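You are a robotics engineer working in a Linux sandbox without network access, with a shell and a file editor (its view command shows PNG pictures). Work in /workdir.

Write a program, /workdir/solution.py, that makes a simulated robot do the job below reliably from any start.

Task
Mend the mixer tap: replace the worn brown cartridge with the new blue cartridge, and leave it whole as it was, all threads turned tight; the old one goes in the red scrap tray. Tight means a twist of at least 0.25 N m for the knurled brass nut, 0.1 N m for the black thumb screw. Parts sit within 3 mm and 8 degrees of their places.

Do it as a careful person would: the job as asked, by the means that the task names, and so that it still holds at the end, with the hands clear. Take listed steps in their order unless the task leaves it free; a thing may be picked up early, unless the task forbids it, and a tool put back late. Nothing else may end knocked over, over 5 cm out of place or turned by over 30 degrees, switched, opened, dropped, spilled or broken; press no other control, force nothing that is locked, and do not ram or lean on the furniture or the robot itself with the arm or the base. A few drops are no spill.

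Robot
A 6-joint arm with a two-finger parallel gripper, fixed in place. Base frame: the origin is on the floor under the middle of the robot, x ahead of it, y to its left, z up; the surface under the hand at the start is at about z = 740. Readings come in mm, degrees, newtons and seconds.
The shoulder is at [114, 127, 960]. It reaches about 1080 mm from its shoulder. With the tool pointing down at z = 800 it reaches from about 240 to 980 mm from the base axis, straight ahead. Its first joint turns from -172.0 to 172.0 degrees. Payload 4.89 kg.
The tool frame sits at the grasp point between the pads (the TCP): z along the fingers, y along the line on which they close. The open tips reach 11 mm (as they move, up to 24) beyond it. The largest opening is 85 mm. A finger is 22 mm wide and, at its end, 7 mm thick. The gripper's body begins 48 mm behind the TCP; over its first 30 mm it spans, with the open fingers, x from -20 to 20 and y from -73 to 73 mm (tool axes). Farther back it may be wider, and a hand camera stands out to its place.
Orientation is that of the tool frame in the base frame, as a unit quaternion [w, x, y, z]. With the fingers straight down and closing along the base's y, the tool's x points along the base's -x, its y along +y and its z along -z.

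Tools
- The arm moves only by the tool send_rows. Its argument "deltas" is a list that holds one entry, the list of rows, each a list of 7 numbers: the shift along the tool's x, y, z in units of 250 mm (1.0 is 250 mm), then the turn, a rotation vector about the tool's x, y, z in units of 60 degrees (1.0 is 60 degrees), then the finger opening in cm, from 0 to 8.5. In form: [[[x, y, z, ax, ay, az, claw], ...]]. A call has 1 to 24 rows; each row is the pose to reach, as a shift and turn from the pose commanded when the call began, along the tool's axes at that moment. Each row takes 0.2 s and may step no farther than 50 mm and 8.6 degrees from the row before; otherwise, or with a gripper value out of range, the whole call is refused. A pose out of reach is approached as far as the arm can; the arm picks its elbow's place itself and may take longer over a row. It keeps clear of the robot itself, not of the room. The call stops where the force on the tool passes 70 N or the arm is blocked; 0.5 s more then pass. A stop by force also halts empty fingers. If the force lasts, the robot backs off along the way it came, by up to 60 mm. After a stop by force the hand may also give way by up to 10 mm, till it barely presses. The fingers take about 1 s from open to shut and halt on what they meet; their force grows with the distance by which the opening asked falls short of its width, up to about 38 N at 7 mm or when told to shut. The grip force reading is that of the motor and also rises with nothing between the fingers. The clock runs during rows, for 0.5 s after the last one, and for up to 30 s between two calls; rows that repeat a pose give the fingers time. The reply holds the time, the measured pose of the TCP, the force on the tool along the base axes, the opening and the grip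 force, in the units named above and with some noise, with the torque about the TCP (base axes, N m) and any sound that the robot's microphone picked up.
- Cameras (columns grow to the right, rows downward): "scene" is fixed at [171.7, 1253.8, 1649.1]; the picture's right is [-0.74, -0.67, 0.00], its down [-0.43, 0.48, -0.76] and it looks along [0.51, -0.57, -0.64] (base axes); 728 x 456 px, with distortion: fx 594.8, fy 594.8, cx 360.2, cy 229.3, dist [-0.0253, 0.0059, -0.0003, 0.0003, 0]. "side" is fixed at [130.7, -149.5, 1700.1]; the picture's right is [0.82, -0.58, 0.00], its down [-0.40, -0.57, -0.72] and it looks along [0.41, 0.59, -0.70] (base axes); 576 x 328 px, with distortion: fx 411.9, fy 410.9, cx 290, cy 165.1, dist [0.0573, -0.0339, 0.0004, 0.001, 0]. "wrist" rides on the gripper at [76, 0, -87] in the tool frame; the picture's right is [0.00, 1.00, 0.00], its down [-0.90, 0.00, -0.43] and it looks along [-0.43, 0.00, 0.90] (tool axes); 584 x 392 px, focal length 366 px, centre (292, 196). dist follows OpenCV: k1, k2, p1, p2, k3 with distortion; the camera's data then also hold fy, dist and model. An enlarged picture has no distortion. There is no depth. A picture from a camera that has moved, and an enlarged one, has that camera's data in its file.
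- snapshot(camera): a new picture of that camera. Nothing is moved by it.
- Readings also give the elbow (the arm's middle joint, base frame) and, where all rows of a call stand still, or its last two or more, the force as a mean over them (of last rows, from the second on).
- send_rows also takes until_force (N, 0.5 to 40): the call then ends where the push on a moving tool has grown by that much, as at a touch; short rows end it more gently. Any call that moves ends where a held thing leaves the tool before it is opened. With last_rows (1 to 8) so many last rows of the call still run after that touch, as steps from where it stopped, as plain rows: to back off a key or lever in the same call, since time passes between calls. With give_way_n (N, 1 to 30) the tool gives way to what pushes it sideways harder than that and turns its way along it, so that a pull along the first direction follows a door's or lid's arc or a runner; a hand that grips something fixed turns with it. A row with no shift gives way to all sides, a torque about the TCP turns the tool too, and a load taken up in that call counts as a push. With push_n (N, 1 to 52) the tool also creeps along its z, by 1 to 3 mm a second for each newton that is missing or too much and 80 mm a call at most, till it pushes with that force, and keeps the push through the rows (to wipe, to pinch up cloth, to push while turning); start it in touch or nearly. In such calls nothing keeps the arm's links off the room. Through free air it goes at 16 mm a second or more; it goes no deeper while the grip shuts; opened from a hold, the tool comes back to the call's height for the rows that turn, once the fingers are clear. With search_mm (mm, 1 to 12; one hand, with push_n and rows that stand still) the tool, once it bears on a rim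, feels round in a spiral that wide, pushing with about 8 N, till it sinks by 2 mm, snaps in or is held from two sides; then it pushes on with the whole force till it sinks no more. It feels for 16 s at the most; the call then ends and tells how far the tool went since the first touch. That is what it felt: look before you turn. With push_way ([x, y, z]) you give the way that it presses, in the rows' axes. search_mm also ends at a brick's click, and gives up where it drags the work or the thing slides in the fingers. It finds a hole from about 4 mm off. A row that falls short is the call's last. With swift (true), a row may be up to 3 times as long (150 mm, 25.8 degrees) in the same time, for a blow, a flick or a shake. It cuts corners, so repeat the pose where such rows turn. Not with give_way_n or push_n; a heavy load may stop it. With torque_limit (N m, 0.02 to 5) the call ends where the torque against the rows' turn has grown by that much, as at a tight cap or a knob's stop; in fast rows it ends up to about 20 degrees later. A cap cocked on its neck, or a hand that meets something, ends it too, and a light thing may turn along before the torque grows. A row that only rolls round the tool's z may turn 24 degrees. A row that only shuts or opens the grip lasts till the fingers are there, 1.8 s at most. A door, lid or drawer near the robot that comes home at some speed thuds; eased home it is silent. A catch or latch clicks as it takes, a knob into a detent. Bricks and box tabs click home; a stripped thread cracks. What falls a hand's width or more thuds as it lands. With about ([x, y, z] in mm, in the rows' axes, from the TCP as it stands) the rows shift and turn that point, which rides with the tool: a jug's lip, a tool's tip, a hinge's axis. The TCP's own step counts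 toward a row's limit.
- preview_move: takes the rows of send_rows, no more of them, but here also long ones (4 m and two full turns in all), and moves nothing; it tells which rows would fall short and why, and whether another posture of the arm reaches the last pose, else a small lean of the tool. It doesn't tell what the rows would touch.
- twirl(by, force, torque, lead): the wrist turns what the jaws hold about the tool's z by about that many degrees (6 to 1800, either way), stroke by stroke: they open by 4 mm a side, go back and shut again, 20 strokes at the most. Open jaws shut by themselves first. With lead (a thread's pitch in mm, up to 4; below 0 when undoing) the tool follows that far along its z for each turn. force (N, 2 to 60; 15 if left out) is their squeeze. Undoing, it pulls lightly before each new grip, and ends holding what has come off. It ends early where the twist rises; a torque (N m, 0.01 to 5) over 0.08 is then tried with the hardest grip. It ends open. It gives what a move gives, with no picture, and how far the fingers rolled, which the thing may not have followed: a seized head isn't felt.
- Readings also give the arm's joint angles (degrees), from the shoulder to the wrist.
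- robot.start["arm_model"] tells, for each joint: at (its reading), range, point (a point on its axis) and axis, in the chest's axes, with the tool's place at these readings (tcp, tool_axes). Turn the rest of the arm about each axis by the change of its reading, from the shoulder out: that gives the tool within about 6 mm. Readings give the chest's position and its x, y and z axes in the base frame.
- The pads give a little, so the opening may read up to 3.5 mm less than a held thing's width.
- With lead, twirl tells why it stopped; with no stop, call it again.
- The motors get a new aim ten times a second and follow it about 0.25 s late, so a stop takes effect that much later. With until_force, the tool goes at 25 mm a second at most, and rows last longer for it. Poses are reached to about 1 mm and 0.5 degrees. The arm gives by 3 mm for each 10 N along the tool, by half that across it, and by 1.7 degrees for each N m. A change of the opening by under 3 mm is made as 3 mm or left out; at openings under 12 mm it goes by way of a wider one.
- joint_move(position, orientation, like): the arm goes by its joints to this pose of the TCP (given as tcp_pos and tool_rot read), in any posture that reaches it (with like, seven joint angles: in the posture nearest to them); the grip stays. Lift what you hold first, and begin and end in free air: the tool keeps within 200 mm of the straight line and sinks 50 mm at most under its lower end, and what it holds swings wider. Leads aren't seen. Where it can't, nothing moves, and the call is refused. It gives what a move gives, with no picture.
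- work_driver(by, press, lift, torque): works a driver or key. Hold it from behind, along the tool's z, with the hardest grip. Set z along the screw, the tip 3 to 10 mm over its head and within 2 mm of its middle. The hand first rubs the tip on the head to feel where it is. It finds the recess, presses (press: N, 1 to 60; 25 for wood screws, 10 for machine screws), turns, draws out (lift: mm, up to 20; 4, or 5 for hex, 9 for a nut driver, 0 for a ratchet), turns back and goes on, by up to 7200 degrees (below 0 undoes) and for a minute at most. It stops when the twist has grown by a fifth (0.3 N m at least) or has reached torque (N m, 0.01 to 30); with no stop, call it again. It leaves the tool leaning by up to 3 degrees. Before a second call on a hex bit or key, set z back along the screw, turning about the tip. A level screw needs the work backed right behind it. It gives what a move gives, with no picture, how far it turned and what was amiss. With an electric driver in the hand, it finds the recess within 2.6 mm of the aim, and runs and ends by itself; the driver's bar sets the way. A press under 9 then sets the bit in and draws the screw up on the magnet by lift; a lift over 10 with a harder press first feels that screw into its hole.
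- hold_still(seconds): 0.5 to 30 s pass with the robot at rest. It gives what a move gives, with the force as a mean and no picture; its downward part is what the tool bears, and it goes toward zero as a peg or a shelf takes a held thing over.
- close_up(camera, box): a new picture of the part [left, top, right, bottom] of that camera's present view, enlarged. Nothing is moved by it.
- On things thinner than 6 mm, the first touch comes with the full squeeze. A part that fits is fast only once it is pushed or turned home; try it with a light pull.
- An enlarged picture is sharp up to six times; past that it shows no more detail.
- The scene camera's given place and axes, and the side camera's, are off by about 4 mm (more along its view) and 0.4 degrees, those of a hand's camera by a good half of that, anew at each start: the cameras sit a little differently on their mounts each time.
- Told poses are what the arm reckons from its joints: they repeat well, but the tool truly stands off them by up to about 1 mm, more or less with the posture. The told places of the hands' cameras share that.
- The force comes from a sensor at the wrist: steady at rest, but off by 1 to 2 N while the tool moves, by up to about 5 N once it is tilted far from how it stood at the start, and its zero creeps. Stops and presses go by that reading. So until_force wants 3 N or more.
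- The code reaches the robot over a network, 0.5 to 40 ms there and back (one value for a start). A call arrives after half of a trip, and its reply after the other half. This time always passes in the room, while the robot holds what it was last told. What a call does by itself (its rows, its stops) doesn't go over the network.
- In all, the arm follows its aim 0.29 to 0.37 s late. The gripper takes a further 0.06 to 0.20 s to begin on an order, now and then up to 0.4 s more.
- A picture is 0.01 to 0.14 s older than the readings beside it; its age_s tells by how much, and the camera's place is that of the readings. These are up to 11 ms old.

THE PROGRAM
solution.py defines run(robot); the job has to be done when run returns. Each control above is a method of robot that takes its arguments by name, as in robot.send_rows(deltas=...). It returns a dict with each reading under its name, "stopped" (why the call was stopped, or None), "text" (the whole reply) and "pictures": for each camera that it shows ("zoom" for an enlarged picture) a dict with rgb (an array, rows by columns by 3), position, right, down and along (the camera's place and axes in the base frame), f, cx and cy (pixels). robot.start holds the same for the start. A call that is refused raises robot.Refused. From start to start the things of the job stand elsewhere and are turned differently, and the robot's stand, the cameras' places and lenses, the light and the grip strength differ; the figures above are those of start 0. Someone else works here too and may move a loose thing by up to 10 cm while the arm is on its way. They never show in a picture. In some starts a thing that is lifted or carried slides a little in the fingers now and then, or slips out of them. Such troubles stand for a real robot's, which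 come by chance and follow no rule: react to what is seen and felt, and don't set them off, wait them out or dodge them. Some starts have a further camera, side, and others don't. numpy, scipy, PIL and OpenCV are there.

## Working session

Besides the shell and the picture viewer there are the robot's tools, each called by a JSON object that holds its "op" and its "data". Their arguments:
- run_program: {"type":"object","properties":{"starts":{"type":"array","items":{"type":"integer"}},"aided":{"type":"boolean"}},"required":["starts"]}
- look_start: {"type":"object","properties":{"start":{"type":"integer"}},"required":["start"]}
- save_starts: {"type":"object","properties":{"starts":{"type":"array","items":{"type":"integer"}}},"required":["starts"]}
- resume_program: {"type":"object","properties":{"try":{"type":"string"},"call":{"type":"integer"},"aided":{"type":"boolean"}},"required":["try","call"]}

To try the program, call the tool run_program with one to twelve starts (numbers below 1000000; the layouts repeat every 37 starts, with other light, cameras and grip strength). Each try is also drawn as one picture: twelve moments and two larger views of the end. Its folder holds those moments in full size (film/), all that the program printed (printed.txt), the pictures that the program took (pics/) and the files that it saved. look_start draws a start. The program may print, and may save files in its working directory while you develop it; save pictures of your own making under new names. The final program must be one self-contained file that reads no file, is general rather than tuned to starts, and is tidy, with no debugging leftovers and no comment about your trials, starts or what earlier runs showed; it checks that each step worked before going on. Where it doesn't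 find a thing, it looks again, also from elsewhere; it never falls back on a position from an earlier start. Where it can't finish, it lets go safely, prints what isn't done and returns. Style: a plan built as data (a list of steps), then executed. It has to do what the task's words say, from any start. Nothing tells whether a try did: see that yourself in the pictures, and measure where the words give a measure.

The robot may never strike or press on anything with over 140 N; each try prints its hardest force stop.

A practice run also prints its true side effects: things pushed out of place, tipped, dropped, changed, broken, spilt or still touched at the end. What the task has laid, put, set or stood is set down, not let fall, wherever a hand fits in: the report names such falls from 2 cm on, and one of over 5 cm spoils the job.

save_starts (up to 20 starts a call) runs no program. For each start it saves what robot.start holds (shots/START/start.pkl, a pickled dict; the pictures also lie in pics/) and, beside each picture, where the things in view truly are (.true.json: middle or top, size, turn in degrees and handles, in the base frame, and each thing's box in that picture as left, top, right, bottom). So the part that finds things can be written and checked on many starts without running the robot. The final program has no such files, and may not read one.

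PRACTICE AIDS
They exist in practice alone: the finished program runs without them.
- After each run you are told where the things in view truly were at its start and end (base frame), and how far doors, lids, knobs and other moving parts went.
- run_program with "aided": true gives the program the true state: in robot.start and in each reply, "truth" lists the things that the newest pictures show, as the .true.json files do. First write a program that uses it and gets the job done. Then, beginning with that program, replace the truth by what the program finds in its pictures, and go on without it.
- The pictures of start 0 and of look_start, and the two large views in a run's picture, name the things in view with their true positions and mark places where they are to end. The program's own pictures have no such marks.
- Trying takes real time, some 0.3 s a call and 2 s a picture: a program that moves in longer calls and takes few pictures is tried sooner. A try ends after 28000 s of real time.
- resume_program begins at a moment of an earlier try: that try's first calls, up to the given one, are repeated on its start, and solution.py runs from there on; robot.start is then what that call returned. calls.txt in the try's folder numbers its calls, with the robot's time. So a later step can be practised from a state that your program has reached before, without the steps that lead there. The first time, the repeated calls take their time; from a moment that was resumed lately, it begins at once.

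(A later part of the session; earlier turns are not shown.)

View /workdir/v/a.png

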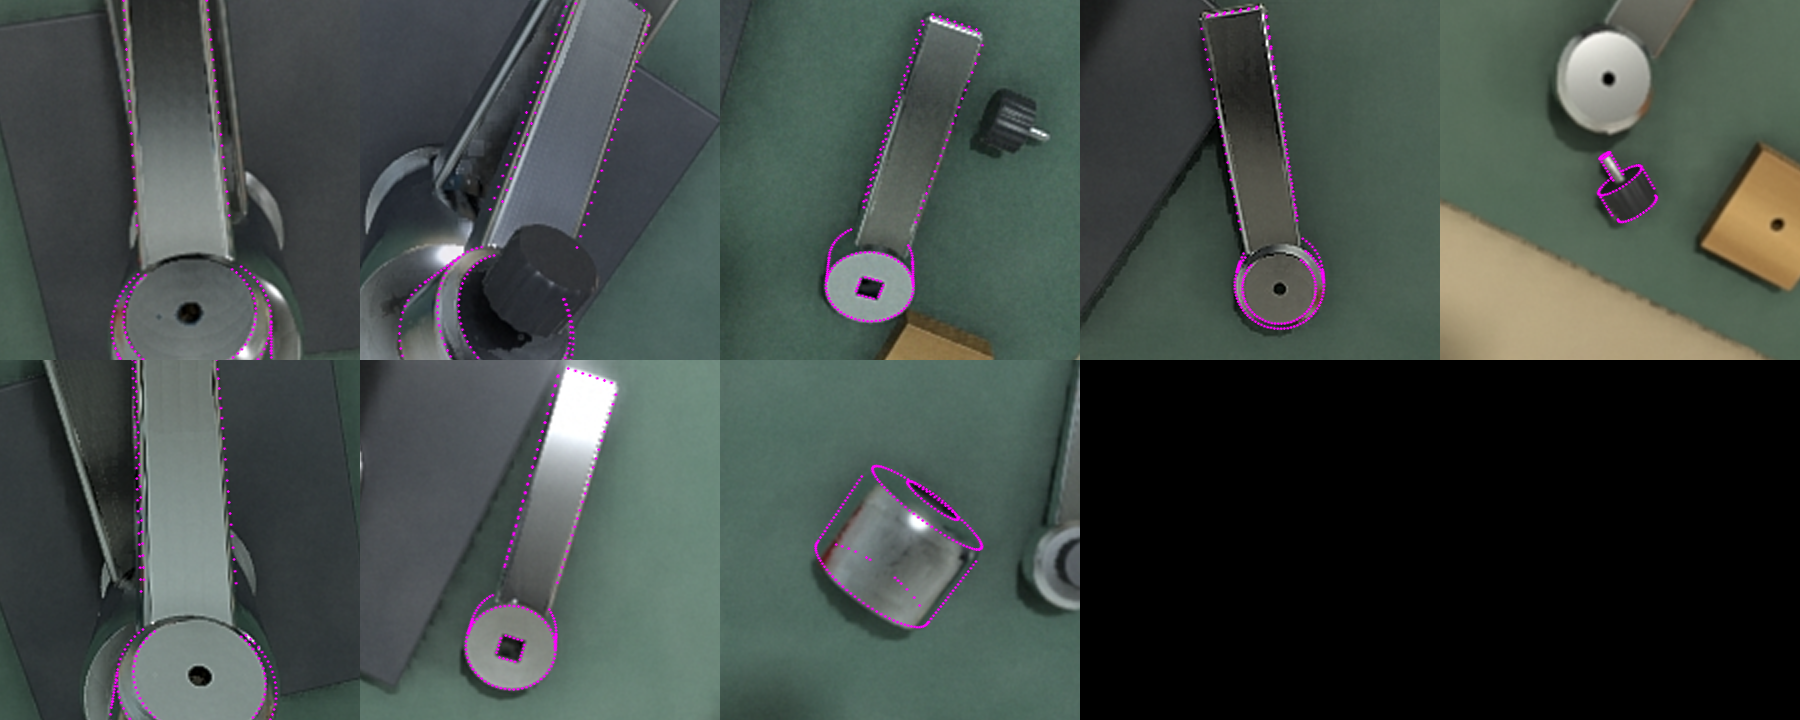

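```bash
cd /workdir && ls && wc -l src/*.py devlog.py inject.py && cat src/p1.py
```

```text
cal.pkl
cal0.pkl
dev.py
devlog.py
e.py
e2.py
e3.py
e4.py
e5.py
e6.py
inject.py
lg.sh
lib0.py
m.py
mk.sh
mont.py
off.py
pics
rp.py
runs
shots
sol_019.py
solution.py
src
src_v1
src_v2
src_v3
src_v4
src_v5
src_v6
start0
sub.py
t1.py
t10.py
t11.py
t2.py
t3.py
t4.py
t5.py
t6.py
t7.py
t8.py
t9.py
tab.py
tr.sh
undef.py
v
  267 src/p1.py
  288 src/p2.py
  161 src/p3.py
  411 src/p4.py
  521 src/p5.py
   75 devlog.py
   39 inject.py
 1762 total
"""Mend the mixer tap: take it apart, swap the cartridge and build it up again.

Poses are 4 x 4 matrices in the base frame; lengths are in mm, angles in degrees.
A part's own frame lies in the middle of its foot, with z up and x towards the
spout, the lug or the lever's tail.
"""
from collections import namedtuple
from dataclasses import dataclass, field
from functools import partial
from itertools import islice

import cv2
import numpy as np
from scipy.ndimage import map_coordinates
from scipy.optimize import least_squares
from scipy.spatial.transform import Rotation


class Trouble(Exception):
    """A step did not work."""


# ---------------------------------------------------------------- geometry

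def shift(x=0.0, y=0.0, z=0.0):
    pose = np.eye(4)
    pose[:3, 3] = x, y, z
    return pose


def turn(x=0.0, y=0.0, z=0.0):
    pose = np.eye(4)
    pose[:3, :3] = Rotation.from_rotvec([x, y, z], degrees=True).as_matrix()
    return pose


def standing(xy, z, heading=0.0):
    return shift(xy[0], xy[1], z) @ turn(z=heading)


def pointing_down(xy, z, heading):
    """The tool's pose with the fingers down and the camera out towards heading."""
    return standing(xy, z, heading) @ turn(x=180)


def at_height(pose, z):
    return shift(z=z - pose[2, 3]) @ pose


def turned_in_place(pose, rotation):
    return shift(*pose[:3, 3]) @ rotation @ shift(*-pose[:3, 3]) @ pose


def turnings(pose, angles):
    return [turned_in_place(pose, turn(z=angle)) for angle in angles]


def rolled_towards(pose, direction):
    """The pose, turned about its z so that its x points as nearly this way as it can."""
    x, y, _ = direction @ pose[:3, :3]
    return pose @ turn(z=np.degrees(np.arctan2(y, x)))


def inverse(pose):
    return np.linalg.inv(pose)


def apply(pose, points):
    return np.asarray(points, float) @ pose[:3, :3].T + pose[:3, 3]


def rotation_of(pose):
    return Rotation.from_matrix(pose[:3, :3]).as_rotvec(degrees=True)


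def heading_of(pose):
    return np.degrees(np.arctan2(pose[1, 0], pose[0, 0]))


def tilt_of(pose):
    """The angle between the pose's z and straight up."""
    return np.degrees(np.arccos(np.clip(pose[2, 2], -1.0, 1.0)))


def angle_between(pose, other):
    return norm(rotation_of(inverse(pose) @ other))


def xy_of(pose):
    return pose[:2, 3].copy()


def towards(heading):
    return np.array([np.cos(np.radians(heading)), np.sin(np.radians(heading))])


def wrap(angle, period=360.0):
    return (angle + period / 2) % period - period / 2


def norm(vector):
    return np.linalg.norm(vector, axis=-1)


# --------------------------------------------------------------------- arm

OPEN = 85.0
WRIST_LIMIT = 170.0
GIVE = 0.3  # mm that the arm yields along the tool for each newton


def finger_reach(gap):
    """How far the swinging fingertips stand beyond the TCP at this opening."""
    return np.sqrt(57.5 ** 2 - (gap / 2 - 5.7) ** 2) - 33.0


class Arm:
    """Moves the tool; aim is where the tool stands when nothing pushes on it."""

    def __init__(self, robot):
        self.robot = robot
        self.read(robot.start)
        self.aim = self.pose.copy()
        self.opening = min(OPEN, self.gap)
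        self.zero = 0.0
        model = robot.start["arm_model"]
        points = np.array(model["point"]) + robot.start["chest position"]
        side = np.array(model["axis"][1])
        links = np.diff(points[[1, 3, 4]], axis=0)
        self.shoulder = np.array([*points[0, :2], points[1, 2]])
        self.length = norm(links - np.outer(links @ side, side)).sum()
        self.sideways = (points[6] - points[0]) @ side
        self.wrist_link = abs((points[6] - points[5]) @ model["axis"][5])
        self.hand_length = abs((self.pose[:3, 3] - points[5]) @ self.pose[:3, 2])

    def read(self, reply):
        w, x, y, z = reply["tool_rot"]
        self.pose = shift(*reply["tcp_pos"])
        self.pose[:3, :3] = Rotation.from_quat([x, y, z, w]).as_matrix()
        self.force = np.array(reply.get("mean force", reply["force"]))
        self.twist = reply["wrist_torque"][2]
        self.gap = reply["finger_gap"]
        self.wrist = reply["joint angles"][-1]
        self.stopped = reply["stopped"]
        return reply

    def wrist_joints(self, pose):
        """Where the three joints of the wrist lie at this pose of the tool, from the hand back."""
        centre = pose[:3, 3] - self.hand_length * pose[:3, 2]
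        x, y, _ = centre - self.shoulder
        swing = np.arctan2(y, x) - np.arcsin(min(1.0, self.sideways / np.hypot(x, y)))
        side = np.array([-np.sin(swing), np.cos(swing), 0.0])
        link = np.cross(pose[:3, 2], side)
        return np.cumsum([centre, -self.wrist_link * link / norm(link), -self.sideways * side], 0)

    def posture(self, pose):
        """The reach to spare at this pose of the tool, and the last joint's angle there."""
        last, middle, first = self.wrist_joints(pose)
        x, y, _ = (last - middle) @ pose[:3, :3]
        return self.length - norm(first - self.shoulder), np.degrees(np.arctan2(y, -x))

    def can_reach(self, pose):
        spare, wrist = self.posture(pose)
        return spare > 2.0 and abs(wrist) <= WRIST_LIMIT

    def eased(self, pose):
        """The pose, leaning outwards by the few degrees that it may take to bring it in reach."""
        x, y = xy_of(pose) - self.shoulder[:2]
        for lean in np.arange(0, 25, 0.5) / np.hypot(x, y):
            leaning = turned_in_place(pose, turn(lean * y, -lean * x))
            if self.posture(leaning)[0] > 2.0:
                return leaning
        return pose

    def with_wrist(self, pose, angle):
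        """The same pose, rolled so that the last joint stands at this angle."""
        return pose @ turn(z=angle - self.posture(pose)[1])

    def send(self, steps, **options):
        """Runs rows, each given as a shift and a turn along the tool's axes."""
        rows = [[*map(float, np.divide(step, [250] * 3 + [60] * 3)), self.opening / 10] for step in steps]
        reply = self.read(self.robot.send_rows(deltas=[rows], **options))
        self.aim = self.aim @ shift(*steps[-1][:3]) @ turn(*steps[-1][3:])
        if "out of reach" in reply["text"] and norm(self.aim[:3, 3] - self.pose[:3, 3]) > 3:
            self.aim = self.pose.copy()
            raise Trouble("the arm doesn't reach so far")
        if self.stopped:
            if angle_between(self.aim, self.pose) > 1.0:
                self.aim = self.pose.copy()
            self.aim[:3, 3] = self.pose[:3, 3]
            if not options:
                raise Trouble(f"the arm was {self.stopped}")

    def line(self, target, step=45.0, rest=0, **options):
        """Goes straight to target, by at most step mm a row; tells whether it got there."""
        while True:
            way = inverse(self.aim) @ target
            way = np.concatenate([way[:3, 3], rotation_of(way)])
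            count = int(max(1, np.ceil(norm(way[:3]) / step), np.ceil(norm(way[3:]) / 8.0)))
            steps = [way * min(1.0, k / count) for k in range(1, count + rest + 1)]
            self.send(steps[:24], **options)
            if self.stopped or count <= 24:
                return not self.stopped

    def roll(self, angle, sink=0.0, step=24.0, **options):
        """Rolls the tool, clockwise seen from above, while it goes sink mm ahead."""
        count = int(max(1, np.ceil(abs(angle) / step)))
        self.send([np.array([0, 0, sink, 0, 0, angle]) * k / count for k in range(1, count + 1)], **options)
        return not self.stopped

    def go(self, target, opening=None, **options):
        """Goes to target the way round that keeps the last joint within its range."""
        if opening is not None:
            self.opening = float(min(OPEN, opening))
        left = self.posture(target)[1] - self.wrist
        if abs(left) > 50:
            self.roll(left - np.sign(left) * 20)
        self.line(target, **options)

    def trim(self, target, point=(0, 0, 0), within=0.5):
        """Corrects the tool's place in free air, till this point of the tool is on target."""
        for _ in range(4):
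            miss = apply(target, point) - apply(self.pose, point)
            twist = angle_between(self.pose, target)
            if norm(miss[:2]) < within and abs(miss[2]) < 2 * within and twist < 0.8:
                break
            if twist >= 0.8:
                self.aim = self.pose.copy()
                self.line(target)
            else:
                self.line(shift(*miss) @ self.aim)
        self.aim[:3, 3] = self.pose[:3, 3]

    def rise(self, height, **options):
        return self.line(shift(z=height) @ self.aim, **options)

    def feel_down(self, z, step=1.5, force=4.0):
        """Lowers the tool to the height z at most; tells whether it touched on the way."""
        return not self.line(at_height(self.aim, z), step=step, until_force=force)

    def feel_round(self, push):
        """Presses down and feels round till the held thing sinks into its place."""
        self.send([np.zeros(6)] * 3, push_n=push, search_mm=2, push_way=(-self.aim[2, :3]).tolist())
        self.aim[:3, 3] = self.pose[:3, 3]

    def grip(self, opening):
        self.opening = float(min(OPEN, opening))
        self.send([np.zeros(6)])

    def rest(self):
        self.send([np.zeros(6)] * 2)

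    def tare(self):
        self.rest()
        self.zero = self.force[2]

    def load(self, push, most):
        """Goes up or down, by most mm at the most, till the tool pushes so hard; tells whether it does."""
        gone = 0.0
        for _ in range(6):
            lack = push - (self.force[2] - self.zero)
            step = np.clip(gone + 1.3 * GIVE * lack, -most, most) - gone
            if abs(lack) < max(1.5, 0.12 * abs(push)) or abs(step) < 0.1:
                break
            self.rise(-step, step=2.5, rest=2)
            gone += step
        return abs(push - (self.force[2] - self.zero)) < max(1.5, 0.4 * abs(push))
```

```bash
cd /workdir && cat src/p2.py
```

```text
# ------------------------------------------------------------------ shapes

class Shape:
    """A thing as the camera sees it: points along its edges, and the solids that hide them."""

    def __init__(self, edges=(), solids=()):
        self.edges = np.reshape(edges, (-1, 2, 3))  # pairs of points, a short way apart
        self.solids = list(solids)                  # pose, round or not, low and high bounds

    def __add__(self, other):
        return Shape(np.concatenate([self.edges, other.edges]), self.solids + other.solids)

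    def at(self, pose):
        return Shape(apply(pose, self.edges), [(pose @ own, *rest) for own, *rest in self.solids])

    def bulk(self):
        return Shape(solids=self.solids)

    def holds(self, points, margin=0.0):
        """Which of these points lie in the solids, grown by margin."""
        inside = np.zeros(points.shape[:-1], bool)
        for pose, is_round, low, high in self.solids:
            local = apply(inverse(pose), points)
            if is_round:
                local = np.stack([norm(local[..., :2]), local[..., 2]], -1)
            inside |= np.all((local > low - margin) & (local < high + margin), -1)
        return inside

    def hides(self, points, eye):
        """Which of these points the solids hide from this place."""
        way = eye - points
        steps = np.cumsum(np.minimum(0.8 + 0.4 * np.arange(64), 4.2))
        rays = points[:, None] + steps[:, None] * (way / norm(way)[:, None])[:, None]
        return np.any(self.holds(rays, -0.1) & (steps < norm(way)[:, None] - 30), 1)

    def flanks(self, eye):
        """The lines by which the tall round solids stand out, seen from this place."""
        lines = Shape()
        for pose, is_round, low, high in self.solids:
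            x, y, _ = apply(inverse(pose), eye)
            if is_round and high[1] - low[1] > 8 and np.hypot(x, y) > 2 * high[0]:
                for aside in np.arccos(high[0] / np.hypot(x, y)) * np.array([-1, 1]):
                    foot = high[0] * towards(np.degrees(np.arctan2(y, x) + aside))
                    lines += path((*foot, low[1]), (*foot, high[1]), spacing=1.5).at(pose)
        return lines

    def seen_from(self, eye, others):
        """The edges that nothing hides from this place."""
        edges = (self + self.flanks(eye)).edges
        return edges[~(self + others).hides(edges[:, 0], eye)]


def path(*corners, spacing=2.0):
    """Straight edges from corner to corner."""
    edges = []
    for start, end in zip(np.array(corners[:-1], float), np.array(corners[1:], float)):
        count = int(np.ceil(norm(end - start) / spacing))
        for k in range(count):
            point = start + (end - start) * (k + 1) / (count + 1)
            edges.append([point, point + 0.2 * (end - start) / norm(end - start)])
    return Shape(edges)


def frame(x0, x1, half, z, spacing=2.0):
    return path((x0, half, z), (x1, half, z), (x1, -half, z), (x0, -half, z), (x0, half, z), spacing=spacing)


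def ring(radius, z, gap=0.0):
    """A round edge about the z axis, broken by gap degrees on either side of x."""
    angles = np.linspace(gap, 360 - gap, int(16 + 3 * radius), endpoint=False)[:, None] + [0, 0.5]
    return Shape(np.stack([*(radius * towards(angles)), np.full_like(angles, z)], -1))


def drum(radius, z0, z1, bore=-9.0):
    return Shape(solids=[(np.eye(4), True, np.array([bore, z0]), np.array([radius, z1]))])


def block(x0, x1, half, z0, z1):
    return Shape(solids=[(np.eye(4), False, np.array([x0, -half, z0]), np.array([x1, half, z1]))])


def fingers(gap):
    """The room that the fingers take, in the tool's frame."""
    tip = finger_reach(gap)
    pad = block(-11.5, 11.5, 4.5, tip - 40, tip + 0.5).at(shift(y=gap / 2 + 4))
    link = block(-14, 14, 8, tip - 45, tip - 16).at(shift(y=gap / 2 + 10))
    knuckle = block(-20, 20, 16, -60, tip - 34).at(shift(y=gap / 2 + 16))
    finger = pad + link + knuckle
    return finger + finger.at(turn(z=180))


def hand_points(gap):
    """Points over the gripper and its camera, in the tool's frame."""
    tip = finger_reach(gap)
    levels = [(11, gap / 2 + 7, tip), (11, gap / 2 + 9, tip - 9), (14, gap / 2 + 18, tip - 18),
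              (20, gap / 2 + 31, tip - 36), (20, gap / 2 + 31, -48), (40, max(45, gap / 2 + 31), -78)]
    slices = [grid((0, 0), (x, y), 7.0, z) for x, y, z in levels] + [grid((76, 0), 22, 8.0, -76)]
    points = np.concatenate([points.reshape(-1, 3) for points in slices])
    return points[(abs(points[:, 1]) > gap / 2 - 1) | (points[:, 2] < -40)]


# ---------------------------------------------------------------- pictures

class View:
    """A picture with the pose of its camera; others is the hand in it."""

    def __init__(self, picture, others=Shape()):
        self.data = picture
        self.others = others
        self.told = shift(*picture["position"])
        self.told[:3, :3] = Rotation.from_matrix(
            np.transpose([picture["right"], picture["down"], picture["along"]])).as_matrix()
        self.camera = self.told
        self.rgb = cv2.GaussianBlur(np.asarray(picture["rgb"], np.float32), (0, 0), 0.8)
        self.size = np.array(self.rgb.shape[1::-1])

    def project(self, points, camera=None):
        """The columns and rows at which these points are seen."""
        local = apply(inverse(self.camera if camera is None else camera), points)
        depth = np.maximum(local[..., 2], 1.0)
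        x, y = local[..., 0] / depth, local[..., 1] / depth
        if "dist" in self.data:
            k1, k2, p1, p2, k3 = self.data["dist"]
            r2 = np.minimum(x * x + y * y, 2.0)
            grow = 1 + r2 * (k1 + r2 * (k2 + r2 * k3))
            x, y = (x * grow + 2 * p1 * x * y + p2 * (r2 + 2 * x * x),
                    y * grow + 2 * p2 * x * y + p1 * (r2 + 2 * y * y))
        f = self.data["f"]
        return np.stack([self.data["cx"] + f * x, self.data["cy"] + self.data.get("fy", f) * y], -1) - 0.5

    def scale(self, points):
        """Pixels to the mm at these points."""
        return self.data["f"] / np.maximum((points - self.camera[:3, 3]) @ self.camera[:3, 2], 1.0)

    def shows(self, pixels, margin=2.0):
        return np.all((pixels > margin) & (pixels < self.size - 1 - margin), -1)

    def colours(self, points):
        """The colours at a grid of points; black where the picture doesn't show them."""
        pixels = self.project(points)
        return sample(self.rgb, pixels) * self.shows(pixels)[..., None]

    def outline(self, shape, pose):
        """The shape's edges in sight: their points in its own frame, their pixels and normals."""
        edges = shape.at(pose).seen_from(self.camera[:3, 3], self.others)
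        pixels = self.project(edges)
        along = pixels[:, 1] - pixels[:, 0]
        normals = along[:, ::-1] * [1, -1] / (norm(along)[:, None] + 1e-9)
        return apply(inverse(pose), edges[:, 0]), pixels[:, 0], normals

    def grain(self, blur):
        """The clearness and doubled angle of the edge at each pixel, as a cosine and a sine."""
        roots = cv2.GaussianBlur(np.sqrt(self.rgb + 4), (0, 0), 0.4 * blur)
        dy, dx = (slope * max(blur, 2.0) for slope in np.gradient(roots, axis=(0, 1)))
        xx, yy, xy = (cv2.GaussianBlur(product.sum(-1), (0, 0), 0.5 * blur) for product in (dx * dx, dy * dy, dx * dy))
        return np.stack([xx - yy, 2 * xy], -1) / (xx + yy + 0.1)[..., None]

    def edges_near(self, pixels, normals, window):
        """How far along each normal the best edge lies, within window pixels; and which have one."""
        steps = np.linspace(-1, 1, 25) * (window[:, None] + 1.5)
        pitch = steps[:, 1] - steps[:, 0]
        points = pixels[:, None] + steps[..., None] * normals[:, None]
        aside = normals[:, None, ::-1] * [1, -1]
        slope = sum(sample(self.rgb, points + 0.7 * normals[:, None] + k * aside)
                    - sample(self.rgb, points - 0.7 * normals[:, None] + k * aside) for k in (-2, 0, 2))
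        left, middle, right = (norm(slope)[:, k:k + 23] / 3 for k in range(3))
        peaks = (middle >= left) & (middle > right) & (middle > 3.0)
        worth = peaks * np.sqrt(middle) * np.exp(-(steps[:, 1:-1] / window[:, None]) ** 2)
        best = np.arange(len(pixels)), worth.argmax(1)
        fine = 0.5 * (left - right)[best] / np.minimum((left - 2 * middle + right)[best], -1e-6)
        return steps[:, 1:-1][best] + np.clip(fine, -1, 1) * pitch, peaks.any(1)


def sample(image, pixels):
    return cv2.remap(image, pixels.astype(np.float32), None, cv2.INTER_LINEAR)


def grid(centre, half, cell, z=0.0):
    """Points in a level rectangle; the first index runs along x."""
    xs, ys = (np.linspace(c - h, c + h, round(2 * h / cell) + 1) for c, h in zip(centre, np.broadcast_to(half, 2)))
    x, y = np.meshgrid(xs, ys, indexing="ij")
    return np.stack([x, y, np.full_like(x, z)], -1)


def tint(colours):
    """Green and blue against red, on a log scale: the same in light and shade."""
    logs = np.log(colours + 4.0)
    return logs[..., 1:] - logs[..., :1]


def specks(mask):
    """The small patches of a mask."""
    solid = cv2.morphologyEx(mask.astype(np.uint8), cv2.MORPH_OPEN, np.ones((3, 3)))
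    _, labels, stats, _ = cv2.connectedComponentsWithStats(solid)
    return stats[labels, cv2.CC_STAT_AREA] < 80


def nudge(values):
    return shift(*values[:3]) @ turn(*values[3:])


def scan(shape, poses, views, offsets, cell, count=1):
    """Slides the shape from each pose by the offsets; gives the places that the pictures bear out best."""
    offsets = offsets.reshape(-1, 1, 3)
    scores = np.zeros((len(poses), len(offsets)))
    for view in views:
        grain = view.grain(max(1.0, cell * view.scale(poses[0][:3, 3])))
        for pose, score in zip(poses, scores):
            points, _, normals = view.outline(shape, pose)
            skip = 1 + len(points) * scores.size * len(views) // 20000000
            (x, y), points = normals[::skip].T, apply(pose, points[::skip])
            for first in range(0, len(offsets) if len(points) else 0, 4000):
                seen = sample(grain, view.project(points + offsets[first:first + 4000]))
                agreement = seen[..., 0] * (x * x - y * y) + seen[..., 1] * (2 * x * y)
                score[first:first + 4000] += skip * (agreement - 0.3).sum(1)
    found, best = [], scores.max(0)
    while len(found) < count and np.isfinite(best).any():
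        place = best.argmax()
        found.append(shift(*offsets[place, 0]) @ poses[scores[:, place].argmax()])
        best[norm(offsets[:, 0] - offsets[place]) < 4 * cell] = -np.inf
    return found


def fit(shape, pose, views, freedom, mount=(0,) * 6, windows=(1.5, 0.8, 0.5)):
    """Lays the shape's edges on those in the pictures.

    freedom and mount tell how far the pose and the camera may be off, as three shifts and three turns.
    Gives the pose, the camera's correction and the share of the edges that were found in their places.
    """
    spread = np.array([*freedom, *mount], float)
    free = spread > 0

    def unpack(values):
        every = np.zeros(12)
        every[free] = values * spread[free]
        return pose @ nudge(every[:6]), nudge(every[6:])

    def misses(values):
        placed, error = unpack(values)
        return np.concatenate([((view.project(apply(placed, points), camera @ error) - pixels) * normals).sum(1)
                               for view, camera, points, pixels, normals in matches])

    def costs(values):
        return np.concatenate([np.arcsinh(misses(values)), 2 * values])

    cameras = [view.camera for view in views]
    values = np.zeros(free.sum())
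    for window in windows:
        placed, error = unpack(values)
        matches, expected = [], 0
        for view, camera in zip(views, cameras):
            view.camera = camera @ error
            points, pixels, normals = view.outline(shape, placed)
            points, pixels, normals = (each[view.shows(pixels, 6)] for each in (points, pixels, normals))
            if len(points):
                scale = view.scale(apply(placed, points))
                offsets, found = view.edges_near(pixels, normals, np.maximum(window * scale, 1.5))
                pixels, weights = pixels + offsets[:, None] * normals, normals / np.hypot(0.4, 0.12 * scale)[:, None]
                matches.append((view, camera, points[found], pixels[found], weights[found]))
                expected += len(points)
            view.camera = camera
        if expected < 20:
            return pose, np.eye(4), 0.0
        values = least_squares(costs, values, max_nfev=12).x
    return *unpack(values), (np.abs(misses(values)) < 2).sum() / expected


def find_board(views):
    """The pose of the green work board, with x away from the robot, or None."""
    cell = 5.0
    points = grid((600, 0), (600, 1100), cell, BOARD_Z)
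    green = np.zeros(points.shape[:2], np.float32)
    for view in views:
        colours = view.colours(points)
        hue = tint(colours) - np.median(tint(view.rgb), (0, 1))
        seen = colours.sum(-1) > 30
        green += seen * np.where((hue[..., 0] > 0.17) & (hue[..., 1] < hue[..., 0] + 0.1), 1.0, -0.2)
    best, board = 0.25, None
    for heading in np.arange(-90, 90, 3.0):
        inside = np.abs(apply(turn(z=-heading), grid((0, 0), 340, cell))[..., :2]) < BOARD_HALF
        mask = inside.all(-1).astype(np.float32)
        cover = cv2.filter2D(green, -1, mask / mask.sum(), borderType=cv2.BORDER_CONSTANT)
        if cover.max() > best:
            best = cover.max()
            board = standing(points.reshape(-1, 3)[cover.argmax()], BOARD_Z, heading)
    return board
```

```bash
cd /workdir && cat src/p3.py
```

```text
# ------------------------------------------------------------------- parts

TABLE_Z = 740.0
BOARD_Z = 749.0
BOARD_HALF = np.array([130.0, 305.0])
TRAVEL_Z = 930.0
ANY_SIDE = tuple(range(0, 360, 30))
ANY_TURN = tuple(range(0, 360, 10))

# A tint against the board's green, its tolerance, and the most brightness against the picture's.
Paint = namedtuple("Paint", "tint tolerance brightest", defaults=[np.inf])
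GREEN = Paint((0.0, 0.0), 0.09)
TAN = Paint((-0.285, -0.35), 0.09)
GREY = Paint((-0.18, -0.08), 0.12)
BLACK = Paint((-0.19, -0.09), 0.14, 0.9)
RED = Paint((-1.35, -1.3), 0.45)
BLUE = Paint((0.25, 0.9), 0.55)
BROWN = Paint((-0.42, -0.75), 0.25)
BRASS = Paint((-0.45, -1.5), 0.55)

# What a hold is good for: fitting the part, or else only standing it up, laying it on its side or moving it.
STRAIGHT, LEANING, STANDS_IT, LAYS_IT, MOVES_IT = range(5)


@dataclass
class Hold:
    """A way to grip a part."""
    pose: np.ndarray  # of the tool, in the part's frame
    width: float
    rank: int
    cost: float


def hold_at(centre, width, rank, cost=0.0, back=0.0):
    """The hold that comes down the z of centre, with the fingertips 7 mm past it, less back."""
    pose = centre @ shift(z=finger_reach(width) - 7 + back) @ turn(x=180)
    return Hold(pose, width, rank, cost + back + 70 * rank * (rank > LEANING))


def working_holds(width, tips, *choices):
    """Holds from above, with the fingertips at this height; they lean where the reach is short.

    Each choice lists headings of the tool; the better ones come first.
    """
    return [hold_at(shift(z=tips + 7) @ turn(z=side) @ turn(y=lean), width, LEANING if lean else STRAIGHT,
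                    cost=1.6 * abs(lean) + 1.5 * order, back=12 * abs(towards(lean)[1]))
            for lean in (0, 8, -8, 16, -16, 24, -24, 32, -32)
            for order, sides in enumerate(choices) for side in sides]


def slanted_holds(centre, width, sides):
    """Holds at any slant about the line on which the jaws close."""
    return [hold_at(centre @ turn(z=side) @ turn(y=slant), width,
                    STANDS_IT + (abs(slant) > 45) + (abs(slant) > 135), back=back)
            for side in sides for slant in range(-180, 180, 15) for back in (0, 4, 8)[:2 + (slant % 90 == 45)]]


@dataclass(eq=False)
class Part:
    """A thing of the job."""
    name: str
    shape: Shape
    height: float
    paint: Paint
    turns: tuple = (0,)      # headings in which it looks different
    keyed: bool = False      # whether only a small lug tells its heading
    deck: Shape = None       # the part of it on which others can come to rest
    plain: Shape = None      # its shape once it has fallen, seen from any side
    is_round: bool = False   # whether that shape is the same whatever its roll
    slants: tuple = ()       # groups of angles at which it may lodge
    tip: tuple = None        # the end of its tail, over which it can be swung upright
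    holds: list = field(default_factory=list)
    rests: list = field(default_factory=lambda: [shift()])  # its poses on a level surface, the best first
    base: object = None      # the part on which it sits
    seat: float = 0.0        # height of its foot on that part
    entry: float = 0.0       # how far over its seat it begins to engage
    pitch: float = 0.0       # of its thread
    thread: float = 0.0      # how far over its seat the thread ends
    torque: float = 0.0      # N m to which it is tightened
    snap: float = 0.0        # N that snap it on or off
    holder: object = None    # the part or the hand that carries it
    pose: np.ndarray = None  # in the holder's frame, else in the base frame; None while it is lost
    fallen: bool = False     # whether it is out of its upright pose
    last: np.ndarray = None  # where it was lost


def make_round(part, plain, radius, middle, can_invert=True):
    """Adds the ways in which a round part comes to rest after a fall, and the holds on it there."""
    sides, half = range(0, 360, 15), part.height / 2
    part.plain, part.is_round, part.slants = plain, True, np.arange(7.5, 180, 15).reshape(4, 3)
    part.rests += [shift(x=half, z=radius) @ turn(y=-90), shift(z=part.height) @ turn(y=180)][:1 + can_invert]
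    part.holds += slanted_holds(shift(z=middle), 2 * radius, sides)
    part.holds += [hold_at(shift(z=half) @ turn(z=side) @ turn(y=90) @ turn(z=end), part.height, LAYS_IT, 20, back)
                   for side in sides for end in (90, -90) for back in (0, 4)]


def make_parts():
    """The tap with its parts fitted, the new cartridge and the scrap tray."""
    plate = block(-53, 76, 64.5, 0, 12.5) + frame(-53.4, 76.3, 64.8, 12.8, spacing=4)
    spout = block(20, 112, 13, -16, 1) + path((30, 13, 0), (111, 13, 0), (111, -13, 0), (30, -13, 0), spacing=5)
    shape = (plate + spout.at(shift(z=66) @ turn(y=-4.8))
             + ring(27.1, 17.9) + drum(26.5, 12, 17) + ring(24, 78) + drum(23.9, 17, 78)
             + ring(16.5, 90, 14) + ring(13.9, 90, 17) + drum(16.4, 78, 90, 14))
    tap = Part("tap", shape, 146, GREY, ANY_TURN, deck=block(-53, 76, 64.5, 0, 14.5))

    barrel = (ring(12.5, 1.3, 14) + ring(12.5, 32, 14) + drum(12.5, 0, 32)
              + ring(9.1, 32) + ring(9.1, 41) + drum(9.1, 32, 41))
    lug = (block(12, 15.4, 2.7, 8, 30.6)
           + path((12.4, 2.7, 30.6), (15.4, 2.7, 30.6), (15.4, -2.7, 30.6), (12.4, -2.7, 30.6), spacing=0.7)
           + path((15.4, 2.7, 30.6), (15.4, 2.7, 8), (15.4, -2.7, 8), (15.4, -2.7, 30.6), spacing=1.5))
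    stem = (block(-4, 4, 4, 42, 57.6) + ring(1.85, 58)
            + frame(-4, 4, 4, 42.5, spacing=1.3) + frame(-4, 4, 4, 57.6, spacing=1))
    old, new = (Part(name, barrel + lug + stem, 58, paint, ANY_TURN, keyed=True,
                     holds=working_holds(8, 44, [90, 270], [0], [180]), base=tap, seat=72, entry=18)
                for name, paint in (("worn cartridge", BROWN), ("new cartridge", BLUE)))
    plain = (ring(11.5, 0) + ring(12.6, 2.3) + ring(12.6, 5) + ring(12.5, 32) + drum(12.5, 1, 32)
             + ring(9.1, 32) + ring(8.8, 42) + drum(9.1, 32, 41.5) + drum(4.6, 42, 57.6) + ring(4.4, 58))
    for part in (old, new):
        make_round(part, plain, 12.5, 18, can_invert=False)

    shape = (ring(21, 0.5) + ring(17, 0) + ring(21, 25.3) + drum(20.9, 0, 25.3, 17)
             + ring(19.9, 27) + ring(9.7, 27) + drum(19.8, 24, 27, 9.7))
    nut = Part("nut", shape, 27, BRASS, holds=working_holds(41.5, 7.5, ANY_SIDE),
               base=tap, seat=80, entry=10, pitch=1.5, thread=4.5, torque=0.37)
    make_round(nut, shape, 21, 11)

    shape = (ring(24, 0.5) + ring(22, 0) + drum(24, 0, 30, 22)
             + ring(22.6, 33.2) + ring(10.5, 36) + drum(22.5, 30, 33.2, 10.5))
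    cover = Part("cover", shape, 36, GREY, holds=working_holds(48, 11.5, np.arange(22.5, 360, 45)),
                 base=tap, seat=78, entry=28, snap=22)
    make_round(cover, shape, 24, 14)

    tail = block(10, 88, 9.8, -5, 0) + path((20, 9.7, 0), (88, 9.7, 0), (88, -9.7, 0), (20, -9.7, 0), spacing=3)
    slope = shift(z=15.6) @ turn(y=-7.8)
    shape = ring(15.8, 16.3, 40) + drum(15.8, 0, 16.3) + ring(12.9, 19.1, 40) + drum(12.9, 16, 19) + tail.at(slope)
    underside = ring(15.8, 0) + frame(-4.3, 4.3, 4.3, 0) + Shape(tail.edges).at(slope @ shift(z=-5))
    rests = [shift(z=4.4) @ turn(y=16), shift(z=20.2) @ turn(y=185.5),
             *(shift(z=15.8) @ turn(y=4) @ turn(x=roll) for roll in (90, -90))]
    lever = Part("lever", shape, 31, GREY, ANY_TURN, plain=shape + underside, slants=((-60, -50, -40), (-30, -15, 0)),
                 tip=(88, 0, 22.5), holds=working_holds(32, 2.5, [0], [180]), rests=rests, base=tap, seat=115, entry=15)
    uses = {**dict.fromkeys(range(-60, 31, 15), STANDS_IT), **dict.fromkeys(range(135, 211, 15), MOVES_IT)}
    lever.holds += [hold_at(centre @ turn(y=slant) @ turn(z=side), width, rank, cost, back)
                    for centre, width, cost in ((shift(z=9), 32, 0), (slope @ shift(40, 0, -2), 19.6, 10))
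                    for slant, rank in uses.items() for side in (0, 180) for back in (0, 4)]
    lever.holds += [hold_at(shift(z=6) @ turn(y=-135) @ turn(z=side), 32, LAYS_IT, back=2) for side in (0, 180)]

    head = ring(8, 22) + drum(8.8, 10, 20.3) + drum(7.9, 20, 22)
    screw = Part("thumb screw", head, 22, BLACK, holds=working_holds(18, 12.5, ANY_SIDE), rests=[],
                 base=lever, seat=9, entry=9, pitch=0.8, thread=3.0, torque=0.19)
    make_round(screw, head + ring(8.8, 10) + ring(2, 0) + drum(2, 0, 10), 9, 14)
    screw.rests.append(shift(x=9, z=1.6) @ turn(y=-53))

    wall = block(47, 50, 50, 0, 20.2) + path((50.3, -38, 20.3), (50.3, 38, 20.3), spacing=4)
    shape = sum((wall.at(turn(z=angle)) for angle in (0, 90, 180, 270)), Shape())
    tray = Part("scrap tray", shape, 22, RED, tuple(range(0, 90, 6)), deck=block(-47, 47, 47, 0, 4))

    for part in (old, nut, cover, lever, screw):
        part.holder, part.pose = part.base, shift(z=part.seat)
    return dict(tap=tap, old=old, nut=nut, cover=cover, lever=lever, screw=screw, new=new, tray=tray)
```

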